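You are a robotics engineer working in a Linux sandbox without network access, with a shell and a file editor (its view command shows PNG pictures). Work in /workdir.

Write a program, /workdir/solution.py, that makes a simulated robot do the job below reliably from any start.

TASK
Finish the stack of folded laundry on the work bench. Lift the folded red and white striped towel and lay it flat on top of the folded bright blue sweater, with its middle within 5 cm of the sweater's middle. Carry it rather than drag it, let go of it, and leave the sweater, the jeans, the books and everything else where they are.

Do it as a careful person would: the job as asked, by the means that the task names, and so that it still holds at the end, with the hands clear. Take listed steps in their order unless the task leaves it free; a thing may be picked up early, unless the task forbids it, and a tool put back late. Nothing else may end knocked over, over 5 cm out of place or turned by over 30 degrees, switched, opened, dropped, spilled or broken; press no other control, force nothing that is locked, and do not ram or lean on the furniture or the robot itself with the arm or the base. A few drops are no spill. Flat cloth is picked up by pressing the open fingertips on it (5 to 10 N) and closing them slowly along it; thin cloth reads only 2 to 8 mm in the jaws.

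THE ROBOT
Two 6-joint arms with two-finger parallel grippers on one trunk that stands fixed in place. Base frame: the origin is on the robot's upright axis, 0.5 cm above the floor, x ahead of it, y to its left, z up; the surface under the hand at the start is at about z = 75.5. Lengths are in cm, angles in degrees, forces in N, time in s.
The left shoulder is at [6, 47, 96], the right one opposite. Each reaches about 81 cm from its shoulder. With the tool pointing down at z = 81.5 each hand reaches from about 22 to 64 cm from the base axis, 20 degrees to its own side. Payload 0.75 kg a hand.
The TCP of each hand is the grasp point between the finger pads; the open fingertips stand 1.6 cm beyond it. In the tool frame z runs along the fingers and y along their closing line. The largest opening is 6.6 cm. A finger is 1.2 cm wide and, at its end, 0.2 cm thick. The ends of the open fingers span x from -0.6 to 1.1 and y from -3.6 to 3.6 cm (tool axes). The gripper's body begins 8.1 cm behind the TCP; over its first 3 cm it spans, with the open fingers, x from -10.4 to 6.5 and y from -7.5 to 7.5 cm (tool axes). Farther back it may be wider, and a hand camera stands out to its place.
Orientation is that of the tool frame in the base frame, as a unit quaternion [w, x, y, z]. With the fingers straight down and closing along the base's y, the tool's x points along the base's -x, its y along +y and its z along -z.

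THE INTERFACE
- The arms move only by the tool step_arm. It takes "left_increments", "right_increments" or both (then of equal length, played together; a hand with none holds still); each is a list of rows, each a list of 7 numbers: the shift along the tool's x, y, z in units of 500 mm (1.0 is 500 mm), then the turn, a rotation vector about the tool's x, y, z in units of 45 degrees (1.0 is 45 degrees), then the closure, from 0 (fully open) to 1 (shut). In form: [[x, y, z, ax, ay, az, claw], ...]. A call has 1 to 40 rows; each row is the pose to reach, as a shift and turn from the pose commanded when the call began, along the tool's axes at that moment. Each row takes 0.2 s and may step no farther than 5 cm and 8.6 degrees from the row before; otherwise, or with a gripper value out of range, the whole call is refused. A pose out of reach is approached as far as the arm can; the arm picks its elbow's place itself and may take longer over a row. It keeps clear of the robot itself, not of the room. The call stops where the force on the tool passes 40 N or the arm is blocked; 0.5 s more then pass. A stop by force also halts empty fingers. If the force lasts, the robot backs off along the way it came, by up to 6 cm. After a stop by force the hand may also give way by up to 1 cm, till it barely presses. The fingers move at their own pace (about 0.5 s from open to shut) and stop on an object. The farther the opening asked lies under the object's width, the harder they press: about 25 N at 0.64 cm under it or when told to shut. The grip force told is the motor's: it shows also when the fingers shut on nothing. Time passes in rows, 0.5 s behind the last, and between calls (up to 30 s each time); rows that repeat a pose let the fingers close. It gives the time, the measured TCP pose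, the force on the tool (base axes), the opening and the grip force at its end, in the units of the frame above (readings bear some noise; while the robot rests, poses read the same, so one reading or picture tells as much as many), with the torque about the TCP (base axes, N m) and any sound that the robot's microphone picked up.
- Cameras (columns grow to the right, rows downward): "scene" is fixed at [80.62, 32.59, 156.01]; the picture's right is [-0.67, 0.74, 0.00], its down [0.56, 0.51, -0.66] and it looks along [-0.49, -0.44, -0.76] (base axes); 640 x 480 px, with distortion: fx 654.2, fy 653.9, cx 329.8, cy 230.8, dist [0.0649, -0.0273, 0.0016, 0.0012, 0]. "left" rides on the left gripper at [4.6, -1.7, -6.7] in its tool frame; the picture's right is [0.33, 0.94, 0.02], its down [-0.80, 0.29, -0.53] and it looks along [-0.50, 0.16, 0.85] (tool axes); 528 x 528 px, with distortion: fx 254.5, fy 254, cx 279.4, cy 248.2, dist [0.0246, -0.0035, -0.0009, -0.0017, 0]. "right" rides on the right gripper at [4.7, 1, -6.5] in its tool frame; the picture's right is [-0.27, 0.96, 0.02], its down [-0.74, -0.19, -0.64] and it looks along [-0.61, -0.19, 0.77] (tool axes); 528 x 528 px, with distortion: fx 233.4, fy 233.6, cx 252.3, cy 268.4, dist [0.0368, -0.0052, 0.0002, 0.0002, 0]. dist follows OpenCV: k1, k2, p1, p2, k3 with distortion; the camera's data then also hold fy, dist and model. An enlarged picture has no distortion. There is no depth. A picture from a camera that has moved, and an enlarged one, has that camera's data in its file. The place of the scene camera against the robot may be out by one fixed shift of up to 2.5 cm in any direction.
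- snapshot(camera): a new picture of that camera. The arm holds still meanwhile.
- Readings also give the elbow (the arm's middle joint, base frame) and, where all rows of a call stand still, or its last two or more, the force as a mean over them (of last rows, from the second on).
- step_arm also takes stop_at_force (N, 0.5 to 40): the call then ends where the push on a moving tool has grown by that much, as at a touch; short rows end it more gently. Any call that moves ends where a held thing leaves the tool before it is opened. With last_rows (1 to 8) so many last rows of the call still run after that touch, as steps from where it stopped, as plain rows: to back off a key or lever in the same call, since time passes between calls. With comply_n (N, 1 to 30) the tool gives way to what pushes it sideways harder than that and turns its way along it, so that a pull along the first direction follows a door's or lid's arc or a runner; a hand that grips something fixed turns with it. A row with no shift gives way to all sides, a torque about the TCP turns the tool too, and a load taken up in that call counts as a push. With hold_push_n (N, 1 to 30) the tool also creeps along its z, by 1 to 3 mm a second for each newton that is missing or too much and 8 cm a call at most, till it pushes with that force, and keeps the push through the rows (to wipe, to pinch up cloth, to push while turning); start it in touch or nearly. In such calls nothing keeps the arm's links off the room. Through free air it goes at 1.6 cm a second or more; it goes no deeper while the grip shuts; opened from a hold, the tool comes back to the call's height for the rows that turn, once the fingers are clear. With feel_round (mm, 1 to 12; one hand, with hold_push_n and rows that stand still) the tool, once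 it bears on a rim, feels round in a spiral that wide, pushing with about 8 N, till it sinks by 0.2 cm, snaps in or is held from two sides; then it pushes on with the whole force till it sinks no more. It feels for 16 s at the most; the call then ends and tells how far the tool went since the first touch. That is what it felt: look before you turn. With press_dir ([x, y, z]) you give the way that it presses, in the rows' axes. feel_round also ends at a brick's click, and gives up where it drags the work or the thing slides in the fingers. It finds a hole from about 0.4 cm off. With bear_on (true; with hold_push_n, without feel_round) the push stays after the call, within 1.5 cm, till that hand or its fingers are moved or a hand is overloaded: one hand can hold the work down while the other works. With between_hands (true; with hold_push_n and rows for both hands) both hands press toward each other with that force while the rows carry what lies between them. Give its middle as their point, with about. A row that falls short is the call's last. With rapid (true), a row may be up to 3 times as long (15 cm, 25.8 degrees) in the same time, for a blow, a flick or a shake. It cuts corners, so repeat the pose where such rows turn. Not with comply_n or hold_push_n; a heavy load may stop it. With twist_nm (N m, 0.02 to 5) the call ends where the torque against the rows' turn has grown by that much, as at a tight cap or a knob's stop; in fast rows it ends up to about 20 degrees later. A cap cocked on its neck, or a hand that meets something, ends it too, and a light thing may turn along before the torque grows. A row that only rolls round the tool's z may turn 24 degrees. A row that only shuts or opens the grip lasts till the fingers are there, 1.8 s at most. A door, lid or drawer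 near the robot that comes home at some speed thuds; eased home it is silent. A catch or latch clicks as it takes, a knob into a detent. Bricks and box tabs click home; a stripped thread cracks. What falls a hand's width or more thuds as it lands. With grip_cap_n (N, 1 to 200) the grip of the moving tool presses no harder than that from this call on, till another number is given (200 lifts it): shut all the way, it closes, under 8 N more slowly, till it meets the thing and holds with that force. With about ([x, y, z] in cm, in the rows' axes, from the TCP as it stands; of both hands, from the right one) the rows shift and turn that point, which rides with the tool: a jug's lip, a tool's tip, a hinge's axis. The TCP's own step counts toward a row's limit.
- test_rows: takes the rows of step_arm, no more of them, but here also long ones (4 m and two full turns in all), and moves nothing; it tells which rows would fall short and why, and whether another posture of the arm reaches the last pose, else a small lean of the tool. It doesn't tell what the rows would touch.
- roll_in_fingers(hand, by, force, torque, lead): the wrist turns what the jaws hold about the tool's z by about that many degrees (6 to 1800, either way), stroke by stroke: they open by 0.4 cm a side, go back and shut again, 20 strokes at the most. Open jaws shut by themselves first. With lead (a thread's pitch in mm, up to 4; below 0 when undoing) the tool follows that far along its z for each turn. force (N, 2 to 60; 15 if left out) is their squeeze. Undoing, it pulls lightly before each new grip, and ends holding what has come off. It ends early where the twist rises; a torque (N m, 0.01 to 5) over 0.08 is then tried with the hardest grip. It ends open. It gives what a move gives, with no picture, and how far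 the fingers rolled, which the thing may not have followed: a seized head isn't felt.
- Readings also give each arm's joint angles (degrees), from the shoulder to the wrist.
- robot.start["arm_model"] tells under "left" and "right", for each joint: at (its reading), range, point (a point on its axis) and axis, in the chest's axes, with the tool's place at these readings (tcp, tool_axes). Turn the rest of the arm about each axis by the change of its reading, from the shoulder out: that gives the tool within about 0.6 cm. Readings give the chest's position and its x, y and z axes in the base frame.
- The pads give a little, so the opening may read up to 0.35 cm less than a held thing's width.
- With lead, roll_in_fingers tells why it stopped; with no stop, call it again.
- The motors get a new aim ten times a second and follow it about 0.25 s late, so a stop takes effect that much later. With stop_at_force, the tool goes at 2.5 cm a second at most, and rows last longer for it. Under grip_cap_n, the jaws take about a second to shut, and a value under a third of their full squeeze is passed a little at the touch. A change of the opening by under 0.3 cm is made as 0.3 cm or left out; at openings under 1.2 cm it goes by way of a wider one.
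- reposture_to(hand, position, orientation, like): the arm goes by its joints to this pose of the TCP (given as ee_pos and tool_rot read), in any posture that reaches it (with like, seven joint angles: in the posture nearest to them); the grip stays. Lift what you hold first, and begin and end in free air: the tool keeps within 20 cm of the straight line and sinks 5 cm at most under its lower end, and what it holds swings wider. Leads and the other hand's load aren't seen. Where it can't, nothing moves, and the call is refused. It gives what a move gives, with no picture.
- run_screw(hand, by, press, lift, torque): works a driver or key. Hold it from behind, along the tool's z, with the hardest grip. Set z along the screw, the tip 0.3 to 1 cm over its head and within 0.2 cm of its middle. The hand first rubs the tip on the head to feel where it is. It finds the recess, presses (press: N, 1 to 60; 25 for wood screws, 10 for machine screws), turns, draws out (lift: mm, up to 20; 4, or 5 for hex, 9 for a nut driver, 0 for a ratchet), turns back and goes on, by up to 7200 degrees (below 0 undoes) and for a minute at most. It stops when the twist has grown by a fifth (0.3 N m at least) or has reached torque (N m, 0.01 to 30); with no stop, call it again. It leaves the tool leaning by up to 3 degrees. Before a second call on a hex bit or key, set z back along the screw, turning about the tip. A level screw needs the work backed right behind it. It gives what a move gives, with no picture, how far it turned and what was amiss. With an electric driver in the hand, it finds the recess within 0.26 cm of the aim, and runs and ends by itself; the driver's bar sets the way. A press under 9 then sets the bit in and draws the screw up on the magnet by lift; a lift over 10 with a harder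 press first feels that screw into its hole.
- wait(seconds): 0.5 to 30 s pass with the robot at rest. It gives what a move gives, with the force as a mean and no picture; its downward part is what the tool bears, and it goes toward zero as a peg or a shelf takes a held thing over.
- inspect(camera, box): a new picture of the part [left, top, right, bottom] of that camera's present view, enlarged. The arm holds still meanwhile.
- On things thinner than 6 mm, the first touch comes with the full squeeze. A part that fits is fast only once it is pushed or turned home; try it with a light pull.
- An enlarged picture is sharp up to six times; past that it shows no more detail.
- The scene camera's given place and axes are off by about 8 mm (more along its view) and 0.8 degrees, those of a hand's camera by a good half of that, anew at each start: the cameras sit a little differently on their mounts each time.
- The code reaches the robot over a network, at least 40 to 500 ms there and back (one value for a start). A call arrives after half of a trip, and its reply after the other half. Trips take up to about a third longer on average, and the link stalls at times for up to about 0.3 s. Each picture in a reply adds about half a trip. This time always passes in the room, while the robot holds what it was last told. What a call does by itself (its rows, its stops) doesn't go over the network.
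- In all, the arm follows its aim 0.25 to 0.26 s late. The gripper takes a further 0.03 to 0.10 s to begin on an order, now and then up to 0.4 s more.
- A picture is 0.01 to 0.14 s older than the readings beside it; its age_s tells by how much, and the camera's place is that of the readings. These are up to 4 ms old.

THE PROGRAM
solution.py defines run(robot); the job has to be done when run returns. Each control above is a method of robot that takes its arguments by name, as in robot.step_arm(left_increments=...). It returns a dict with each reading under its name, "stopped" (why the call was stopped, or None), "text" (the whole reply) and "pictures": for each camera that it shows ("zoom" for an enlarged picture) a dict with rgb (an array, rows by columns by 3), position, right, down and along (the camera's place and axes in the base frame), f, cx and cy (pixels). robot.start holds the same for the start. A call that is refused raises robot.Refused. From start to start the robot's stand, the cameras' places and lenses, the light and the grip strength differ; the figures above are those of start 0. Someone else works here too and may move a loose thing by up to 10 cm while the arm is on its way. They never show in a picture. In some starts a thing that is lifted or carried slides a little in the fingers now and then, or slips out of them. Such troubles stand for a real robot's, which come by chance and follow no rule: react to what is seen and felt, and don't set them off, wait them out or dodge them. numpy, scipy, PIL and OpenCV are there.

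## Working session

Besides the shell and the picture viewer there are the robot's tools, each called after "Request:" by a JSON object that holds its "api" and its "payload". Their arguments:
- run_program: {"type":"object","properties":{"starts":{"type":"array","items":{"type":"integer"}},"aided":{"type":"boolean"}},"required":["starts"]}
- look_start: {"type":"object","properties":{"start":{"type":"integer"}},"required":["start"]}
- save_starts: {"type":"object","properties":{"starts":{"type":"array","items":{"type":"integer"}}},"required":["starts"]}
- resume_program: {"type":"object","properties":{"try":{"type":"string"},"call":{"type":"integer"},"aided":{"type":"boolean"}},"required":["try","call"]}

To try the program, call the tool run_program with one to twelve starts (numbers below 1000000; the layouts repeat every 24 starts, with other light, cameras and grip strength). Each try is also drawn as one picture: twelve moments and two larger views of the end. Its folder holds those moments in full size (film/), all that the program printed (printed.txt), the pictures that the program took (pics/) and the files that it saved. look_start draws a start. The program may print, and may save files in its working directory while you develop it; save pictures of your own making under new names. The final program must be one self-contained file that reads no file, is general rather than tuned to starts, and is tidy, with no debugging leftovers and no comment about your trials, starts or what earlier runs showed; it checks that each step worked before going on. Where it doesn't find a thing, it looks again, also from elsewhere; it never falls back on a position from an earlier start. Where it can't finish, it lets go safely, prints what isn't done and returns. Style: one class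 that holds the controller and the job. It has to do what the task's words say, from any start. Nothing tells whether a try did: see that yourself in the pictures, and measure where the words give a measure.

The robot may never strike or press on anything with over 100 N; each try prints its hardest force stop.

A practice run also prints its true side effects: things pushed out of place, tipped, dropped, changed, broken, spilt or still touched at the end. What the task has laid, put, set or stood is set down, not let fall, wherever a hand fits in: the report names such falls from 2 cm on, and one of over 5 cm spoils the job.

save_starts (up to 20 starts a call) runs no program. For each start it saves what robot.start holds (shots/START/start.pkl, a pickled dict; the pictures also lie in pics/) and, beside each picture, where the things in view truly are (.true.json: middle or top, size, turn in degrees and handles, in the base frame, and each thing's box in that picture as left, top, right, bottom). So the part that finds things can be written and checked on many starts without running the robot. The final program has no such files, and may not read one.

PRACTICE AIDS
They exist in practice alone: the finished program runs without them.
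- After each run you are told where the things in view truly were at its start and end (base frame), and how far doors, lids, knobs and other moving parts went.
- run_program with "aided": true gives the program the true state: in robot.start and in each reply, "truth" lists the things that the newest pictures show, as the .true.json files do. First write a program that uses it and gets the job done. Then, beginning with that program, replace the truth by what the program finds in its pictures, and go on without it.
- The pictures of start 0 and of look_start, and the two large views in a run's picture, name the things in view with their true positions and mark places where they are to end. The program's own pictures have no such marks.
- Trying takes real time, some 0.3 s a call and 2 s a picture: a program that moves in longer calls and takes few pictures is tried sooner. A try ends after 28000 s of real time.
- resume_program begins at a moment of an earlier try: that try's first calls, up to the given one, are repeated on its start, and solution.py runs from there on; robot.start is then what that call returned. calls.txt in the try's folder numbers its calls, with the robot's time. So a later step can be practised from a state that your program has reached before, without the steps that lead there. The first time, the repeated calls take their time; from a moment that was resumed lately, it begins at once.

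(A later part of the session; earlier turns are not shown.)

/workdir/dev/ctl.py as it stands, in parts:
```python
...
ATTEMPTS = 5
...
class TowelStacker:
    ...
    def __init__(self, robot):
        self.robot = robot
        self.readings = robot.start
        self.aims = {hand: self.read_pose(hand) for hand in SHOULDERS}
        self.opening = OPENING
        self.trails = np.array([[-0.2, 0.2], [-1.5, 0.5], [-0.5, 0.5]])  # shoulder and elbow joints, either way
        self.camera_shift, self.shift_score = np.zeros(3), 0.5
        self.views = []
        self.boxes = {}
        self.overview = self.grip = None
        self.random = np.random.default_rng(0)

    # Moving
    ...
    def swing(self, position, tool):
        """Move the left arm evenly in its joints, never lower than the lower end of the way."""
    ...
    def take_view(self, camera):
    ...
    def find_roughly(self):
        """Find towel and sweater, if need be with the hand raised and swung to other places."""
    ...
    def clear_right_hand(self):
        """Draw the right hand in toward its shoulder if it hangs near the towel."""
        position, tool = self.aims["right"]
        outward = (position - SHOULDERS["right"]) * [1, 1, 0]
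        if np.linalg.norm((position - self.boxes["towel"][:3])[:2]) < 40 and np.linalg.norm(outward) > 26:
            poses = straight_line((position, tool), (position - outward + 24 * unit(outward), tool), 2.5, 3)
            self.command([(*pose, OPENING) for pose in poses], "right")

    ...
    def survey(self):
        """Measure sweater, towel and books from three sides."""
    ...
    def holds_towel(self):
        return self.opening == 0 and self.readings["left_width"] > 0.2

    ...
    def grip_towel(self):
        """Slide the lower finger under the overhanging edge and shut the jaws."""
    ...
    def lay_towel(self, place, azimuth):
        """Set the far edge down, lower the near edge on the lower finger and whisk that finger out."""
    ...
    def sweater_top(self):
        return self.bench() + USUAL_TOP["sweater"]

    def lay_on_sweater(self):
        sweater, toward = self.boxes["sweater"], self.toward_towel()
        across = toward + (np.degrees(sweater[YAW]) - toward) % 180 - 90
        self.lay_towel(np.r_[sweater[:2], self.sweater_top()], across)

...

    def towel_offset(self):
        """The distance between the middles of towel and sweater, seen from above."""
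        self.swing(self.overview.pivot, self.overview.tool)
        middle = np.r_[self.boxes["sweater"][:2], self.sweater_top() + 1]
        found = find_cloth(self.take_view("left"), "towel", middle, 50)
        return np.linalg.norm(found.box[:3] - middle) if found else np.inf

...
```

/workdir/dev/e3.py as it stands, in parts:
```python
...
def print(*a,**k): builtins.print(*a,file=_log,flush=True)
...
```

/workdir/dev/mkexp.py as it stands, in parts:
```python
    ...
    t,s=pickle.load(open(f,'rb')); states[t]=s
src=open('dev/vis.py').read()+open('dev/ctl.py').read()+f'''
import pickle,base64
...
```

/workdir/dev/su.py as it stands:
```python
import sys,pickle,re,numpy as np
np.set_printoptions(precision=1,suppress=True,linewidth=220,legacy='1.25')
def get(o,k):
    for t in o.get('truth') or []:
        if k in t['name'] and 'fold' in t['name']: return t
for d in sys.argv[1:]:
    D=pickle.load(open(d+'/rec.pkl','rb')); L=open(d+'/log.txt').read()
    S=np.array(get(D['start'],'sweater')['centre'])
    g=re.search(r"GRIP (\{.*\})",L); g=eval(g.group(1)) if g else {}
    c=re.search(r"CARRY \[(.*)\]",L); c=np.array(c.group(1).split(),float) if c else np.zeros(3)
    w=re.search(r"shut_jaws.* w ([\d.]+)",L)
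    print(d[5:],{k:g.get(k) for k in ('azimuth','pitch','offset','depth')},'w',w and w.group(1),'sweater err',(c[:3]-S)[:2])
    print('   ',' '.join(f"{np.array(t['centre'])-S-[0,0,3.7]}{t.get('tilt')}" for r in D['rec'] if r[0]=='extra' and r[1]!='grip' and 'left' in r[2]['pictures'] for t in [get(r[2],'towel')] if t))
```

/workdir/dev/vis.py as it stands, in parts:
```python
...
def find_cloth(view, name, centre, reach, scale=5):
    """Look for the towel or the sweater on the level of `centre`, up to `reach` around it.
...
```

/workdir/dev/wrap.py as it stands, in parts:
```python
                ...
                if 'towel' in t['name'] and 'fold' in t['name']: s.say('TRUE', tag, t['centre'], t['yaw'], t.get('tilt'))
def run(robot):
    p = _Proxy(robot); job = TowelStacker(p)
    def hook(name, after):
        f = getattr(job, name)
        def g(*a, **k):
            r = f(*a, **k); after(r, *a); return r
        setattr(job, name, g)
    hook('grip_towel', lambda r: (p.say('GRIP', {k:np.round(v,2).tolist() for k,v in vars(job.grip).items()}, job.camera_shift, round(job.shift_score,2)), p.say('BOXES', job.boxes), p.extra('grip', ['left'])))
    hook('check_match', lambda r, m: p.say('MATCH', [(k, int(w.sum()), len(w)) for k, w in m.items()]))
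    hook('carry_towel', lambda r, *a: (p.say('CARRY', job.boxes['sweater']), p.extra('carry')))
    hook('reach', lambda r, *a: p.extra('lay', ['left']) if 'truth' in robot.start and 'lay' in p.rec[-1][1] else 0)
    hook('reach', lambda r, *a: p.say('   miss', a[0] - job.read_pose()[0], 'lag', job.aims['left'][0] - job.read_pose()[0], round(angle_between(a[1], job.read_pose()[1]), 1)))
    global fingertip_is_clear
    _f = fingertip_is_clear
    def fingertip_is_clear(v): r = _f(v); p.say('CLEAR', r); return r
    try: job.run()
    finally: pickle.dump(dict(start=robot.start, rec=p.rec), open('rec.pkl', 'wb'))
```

Request:
{"api": "run_program", "payload": {"starts": [38], "aided": true}}

```text
start 38: the program ran to its end; ended at 49 s after 41 calls; force stops 0; side effects: none; picture: runs/022_start38/film.png
truly, at the start (base frame, cm): folded tea towel middle [54.2, -5.7, 89.5], turned -134.0 degrees; folded sweater middle [51.6, 19.9, 82.6], turned -84.0 degrees; fabric mist bottle middle [59.8, -73.1, 119.8], turned -94.0 degrees; spray trigger middle [67.1, -84.0, 107.1], turned to -0.0 degrees (shut 0.0, open 20.0); crease spray bottle middle [67.4, -88.3, 97.4], turned -98.0 degrees; eject key middle [70.2, -65.1, 91.1], slid to -0.0 (shut 0.0, open 0.8); bandage roll middle [62.7, -94.6, 90.6], turned -82.0 degrees; spray head middle [67.5, -87.7, 100.0], turned -98.0 degrees; radio volume dial middle [73.8, -64.8, 103.3], turned to 0.0 degrees (shut 0.0, open 270.0); boxed cassette middle [69.1, -76.9, 118.4], turned -174.0 degrees; sanitiser spray bottle middle [68.1, -95.1, 97.3], turned -104.0 degrees; boxed cassette middle [70.8, -76.6, 118.4], turned -174.0 degrees; spray trigger middle [59.5, -76.4, 128.2], turned to -0.0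 degrees (shut 0.0, open 20.0); radio cassette player middle [77.8, -72.4, 99.6], turned -84.0 degrees; cassette tray middle [77.4, -68.6, 92.7], slid to 0.03 (shut 0.0, open 8.6); spray head middle [59.7, -74.1, 122.0], turned -94.0 degrees
truly, at the end (base frame, cm): folded tea towel middle [51.8, 19.2, 86.3], turned -150.0 degrees; folded sweater middle [51.6, 19.9, 82.6], turned -84.0 degrees; fabric mist bottle middle [59.8, -73.1, 119.8], turned -94.0 degrees; spray trigger middle [67.1, -84.0, 107.1], turned to -0.0 degrees (shut 0.0, open 20.0); crease spray bottle middle [67.4, -88.3, 97.4], turned -98.0 degrees; eject key middle [70.2, -65.1, 91.1], slid to -0.0 (shut 0.0, open 0.8); bandage roll middle [62.7, -94.6, 90.6], turned -82.0 degrees; spray head middle [67.5, -87.7, 100.0], turned -98.0 degrees; radio volume dial middle [73.8, -64.8, 103.3], turned to 0.0 degrees (shut 0.0, open 270.0); boxed cassette middle [69.1, -76.9, 118.4], turned -174.0 degrees; sanitiser spray bottle middle [68.1, -95.1, 97.3], turned -104.0 degrees; boxed cassette middle [70.8, -76.6, 118.4], turned -174.0 degrees; spray trigger middle [59.5, -76.4, 128.2], turned to -0.0 degrees (shut 0.0, open 20.0); radio cassette player middle [77.8, -72.4, 99.6], turned -84.0 degrees; cassette tray middle [77.4, -68.6, 92.7], slid to 0.03 (shut 0.0, open 8.6); spray head middle [59.7, -74.1, 122.0], turned -94.0 degrees
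truly, parts that move: spray trigger turns from 0 (shut) to 20 (open) degrees: -0 at the start, -0 to -0 on the way, -0 at the end; eject key slides from 0 (shut) to 8 (open) mm: -0 at the start, -0 to -0 on the way, -0 at the end; radio volume dial turns from 0 (shut) to 270 (open) degrees: 0 at the start, 0 to 0 on the way, 0 at the end; spray trigger turns from 0 (shut) to 20 (open) degrees: -0 at the start, -0 to -0 on the way, -0 at the end; cassette tray slides from 0 (shut) to 86 (open) mm: 0.3 at the start, 0.3 to 0.3 on the way, 0.3 at the end; spray trigger turns from 0 (shut) to 20 (open) degrees: -0 at the start, -0 to -0 on the way, -0 at the end; radio rewind key slides from 0 (shut) to 2 (open) mm: -0 at the start, -0 to -0 on the way, -0 at the end; right bench drawer slides from 0 (shut) to 320 (open) mm: 0 at the start, 0 to 0 on the way, 0 at the end
The towel lies 1.6 cm from the sweater's middle.
```

```bash
cd /workdir && python dev/su.py runs/022_* && grep -n -A60 CARRY runs/022_start38/log.txt | cut -c1-200
```

```text
022_start38 {'azimuth': -70.29, 'pitch': 22, 'offset': 0.0, 'depth': 1.5} w 1.22 sweater err [0.7 1.8]
    [  2.7 -27.2   6.3]6 [-0.3 -0.1  6.4]9 [-0.3 -0.1  6.4]9 [-0.2  0.   1.7]13 [-0.1 -0.1  1.9]15 [-0.2 -0.5  1.7]13 [ 0.  -0.8  1.5]12 [ 0.1 -0.8  0.8]6 [ 0.2 -0.7  0. ]0 [ 0.2 -0.7  0. ]0
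28:CARRY [52.27 21.7  78.95  0.11 32.   26.    0.5 ]
29-TRUE carry [51.3, 19.8, 92.7] -148.0 9
30-TRUE carry [51.3, 19.8, 92.7] -148.0 9
31-34.9 attempt/move_towel/lay_on_sweater/lay_towel/reach [52.65, 29.36, 91.27] F [-13.   1.   5.] w 1.06 
32-TRUE lay [51.4, 19.9, 88.0] -148.0 13
33-   miss [ 0.    0.06 -0.41] lag [ 0.2   0.02 -0.44] 0.9
34-36.5 attempt/move_towel/lay_on_sweater/lay_towel/reach [52.52, 28.61, 92.09] F [ -2.   1. -10.] w 3.01 
35-TRUE lay [51.5, 19.8, 88.2] -147.0 15
36-   miss [ 0.01 -0.05 -0.28] lag [ 0.31 -0.09  1.68] 0.8
37-38.5 attempt/move_towel/lay_on_sweater/lay_towel/reach [52.09, 26.99, 91.8] F [ 0.  2. -9.] w 4.8 
38-TRUE lay [51.4, 19.4, 88.0] -147.0 13
39-   miss [ 0.18  0.17 -0.19] lag [ 0.43 -0.05  1.82] 0.8
40-40.9 attempt/move_towel/lay_on_sweater/lay_towel/reach [52.07, 25.49, 91.37] F [-16.   4.  -0.] w 6.59 
41-TRUE lay [51.6, 19.1, 87.8] -149.0 12
42-   miss [-0.19  0.21 -0.34] lag [ 0.3  -0.05 -0.08] 0.9
43-42.8 attempt/move_towel/lay_on_sweater/lay_towel/reach [51.7, 25.44, 90.42] F [-18.   6.  -2.] w 6.59 
44-TRUE lay [51.7, 19.1, 87.1] -150.0 6
45-   miss [-0.12  0.15 -0.23] lag [ 0.17 -0.13 -0.17] 0.5
46-43.8 attempt/move_towel/lay_on_sweater/lay_towel/reach [51.28, 28.58, 90.45] F [19. -6. -4.] w 6.59 
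47-TRUE lay [51.8, 19.2, 86.3] -150.0 0
48-   miss [ 0.06 -0.03  0.05] lag [0.02 0.21 1.25] 0.5
49-CLEAR True
50-45.9 attempt/move_towel/lay_on_sweater/lay_towel/reach [51.21, 28.78, 96.95] F [-2. -1. -9.] w 6.59 
51-TRUE lay [51.8, 19.2, 86.3] -150.0 0
52-   miss [-0.02 -0.09 -0.01] lag [0.19 0.02 1.76] 0.3
53-48.7 towel_offset/swing [35.72, 15.75, 117.87] F [  1.   1. -10.] w 6.59 
```

View /workdir/runs/022_start38/film.png

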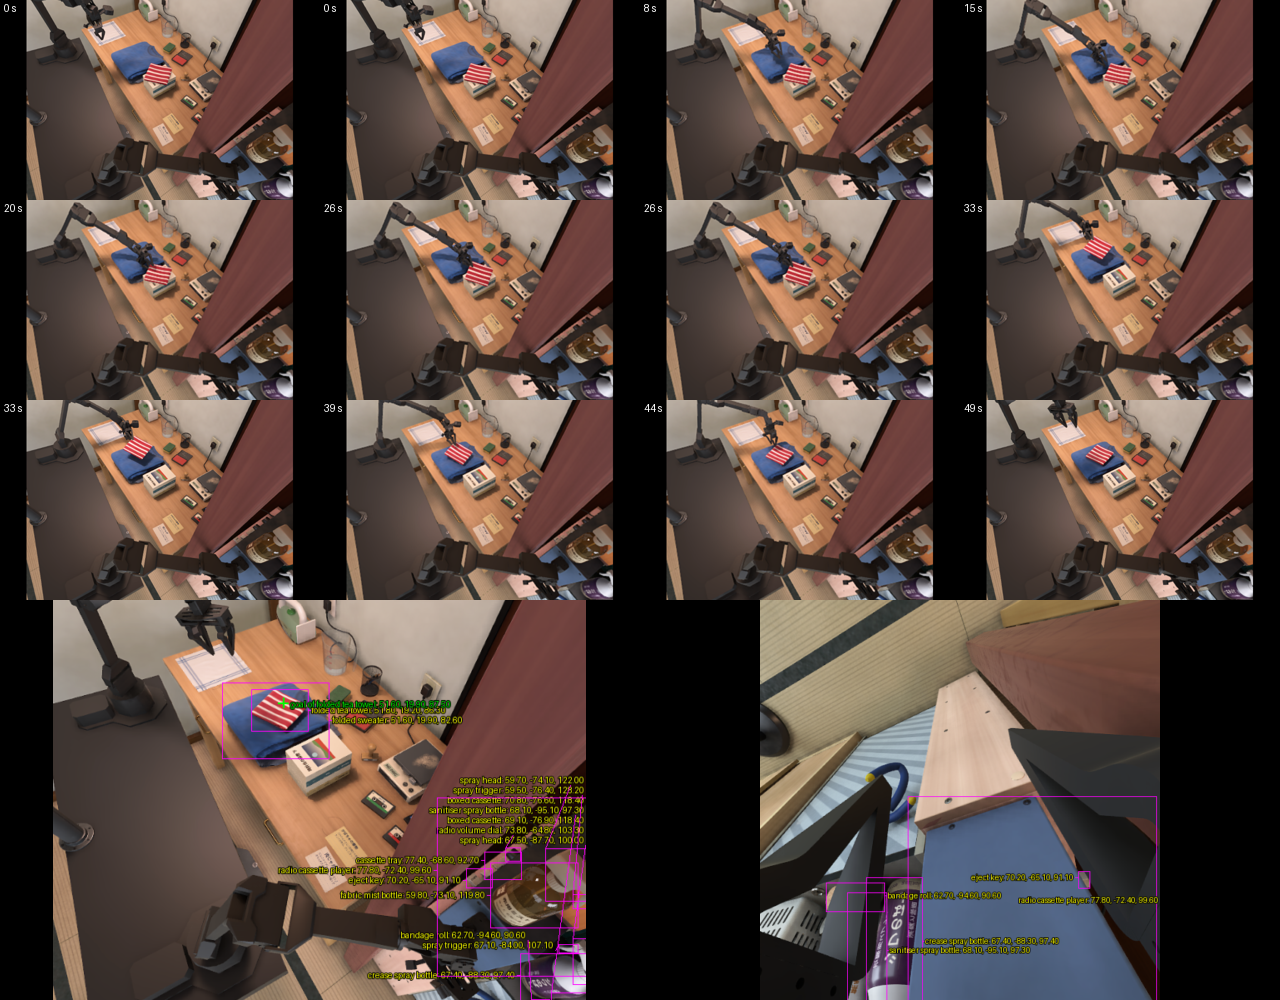

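```bash
cd /workdir && python - <<'E'
s=open('dev/ctl.py').read()
a=s.index("    def towel_offset(self):"); b=s.index("def run(robot):")
new='''    def put_back(self):
        self.lay_towel(self.boxes["books"][:3], self.grip.azimuth)

    def check_result(self):
        """Measure from above how far the towel's middle lies from the sweater's."""
        self.swing(self.overview.pivot, self.overview.tool)
        middle = np.r_[self.boxes["sweater"][:2], self.sweater_top() + 1]
        found = find_cloth(self.take_view("left"), "towel", middle, 50)
        if not found:
            raise RuntimeError("the towel is not to be seen from above")
        self.offset = np.linalg.norm(found.box[:3] - middle)
        if self.offset > 5:
            raise RuntimeError(f"the towel lies {self.offset:.1f} cm from the sweater's middle")

    def attempt(self, step):
        """Run a step; returns whether it went through."""
        try:
            step()
        except (RuntimeError, self.robot.Refused) as trouble:
            print(f"Setback: {trouble}.")
            return False
        return True

    def move_towel(self):
        if not self.holds_towel():
            self.views, self.boxes, self.grip = [], {}, None
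            self.find_roughly()
            self.clear_right_hand()
            self.survey()
            self.grip_towel()
        self.lay_on_sweater()

    def run(self):
        for _ in range(ATTEMPTS):
            went_through = self.attempt(self.move_towel)
            if self.holds_towel():
                continue
            if not went_through:
                self.attempt(self.back_off)
            if self.grip and self.attempt(self.check_result):
                print(f"Done: the towel lies {self.offset:.1f} cm from the sweater's middle.")
                return
            if self.offset < 20:
                break
        if self.holds_towel() and not self.attempt(self.put_back):
            self.attempt(self.back_off)
        print("Not done: the towel does not lie on the middle of the sweater.")


'''
s=s[:a]+new+s[b:]
s=s.replace("        self.overview = self.grip = None\n","        self.overview = self.grip = None\n        self.offset = np.inf\n")
open('dev/ctl.py','w').write(s)
E
cat dev/vis.py dev/ctl.py dev/wrap.py > solution.py && python -c "import solution"
```

```text
(no output)
```

Request:
{"api": "run_program", "payload": {"starts": [1023]}}

```text
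start 1023: the program ran to its end; ended at 54 s after 35 calls; force stops 0; side effects: none; picture: runs/023_start1023/film.png
truly, at the start (base frame, cm): folded tea towel middle [51.7, -7.1, 89.5], turned 123.0 degrees; folded sweater middle [49.9, 19.2, 82.6], turned -84.0 degrees; recipe card middle [40.4, -36.4, 76.8], turned -52.0 degrees; folded jeans middle [50.4, 15.2, 78.2], turned -84.0 degrees; book middle [52.9, -7.7, 87.1], turned 8.0 degrees; book middle [52.9, -7.7, 84.1], turned 6.0 degrees
truly, at the end (base frame, cm): folded tea towel middle [50.2, 18.5, 86.3], turned 119.0 degrees; folded sweater middle [49.9, 19.2, 82.6], turned -84.0 degrees; recipe card middle [40.4, -36.4, 76.8], turned -52.0 degrees; folded jeans middle [50.4, 15.2, 78.2], turned -84.0 degrees; book middle [52.9, -7.7, 87.1], turned 8.0 degrees; recipe card middle [52.3, -37.9, 76.8], turned -81.0 degrees; book middle [52.9, -7.7, 84.1], turned 6.0 degrees
truly, parts that move: right bench drawer slides from 0 (shut) to 320 (open) mm: 0 at the start, 0 to 0 on the way, 0 at the end; eject key slides from 0 (shut) to 8 (open) mm: -0 at the start, -0 to -0 on the way, -0 at the end; disc player lid turns from 0 (shut) to 100 (open) degrees: 0.1 at the start, 0.1 to 0.1 on the way, 0.1 at the end; left bench drawer slides from 0 (shut) to 320 (open) mm: 0 at the start, 0 to 0 on the way, 0 at the end
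Done: the towel lies 0.8 cm from the sweater's middle.
```

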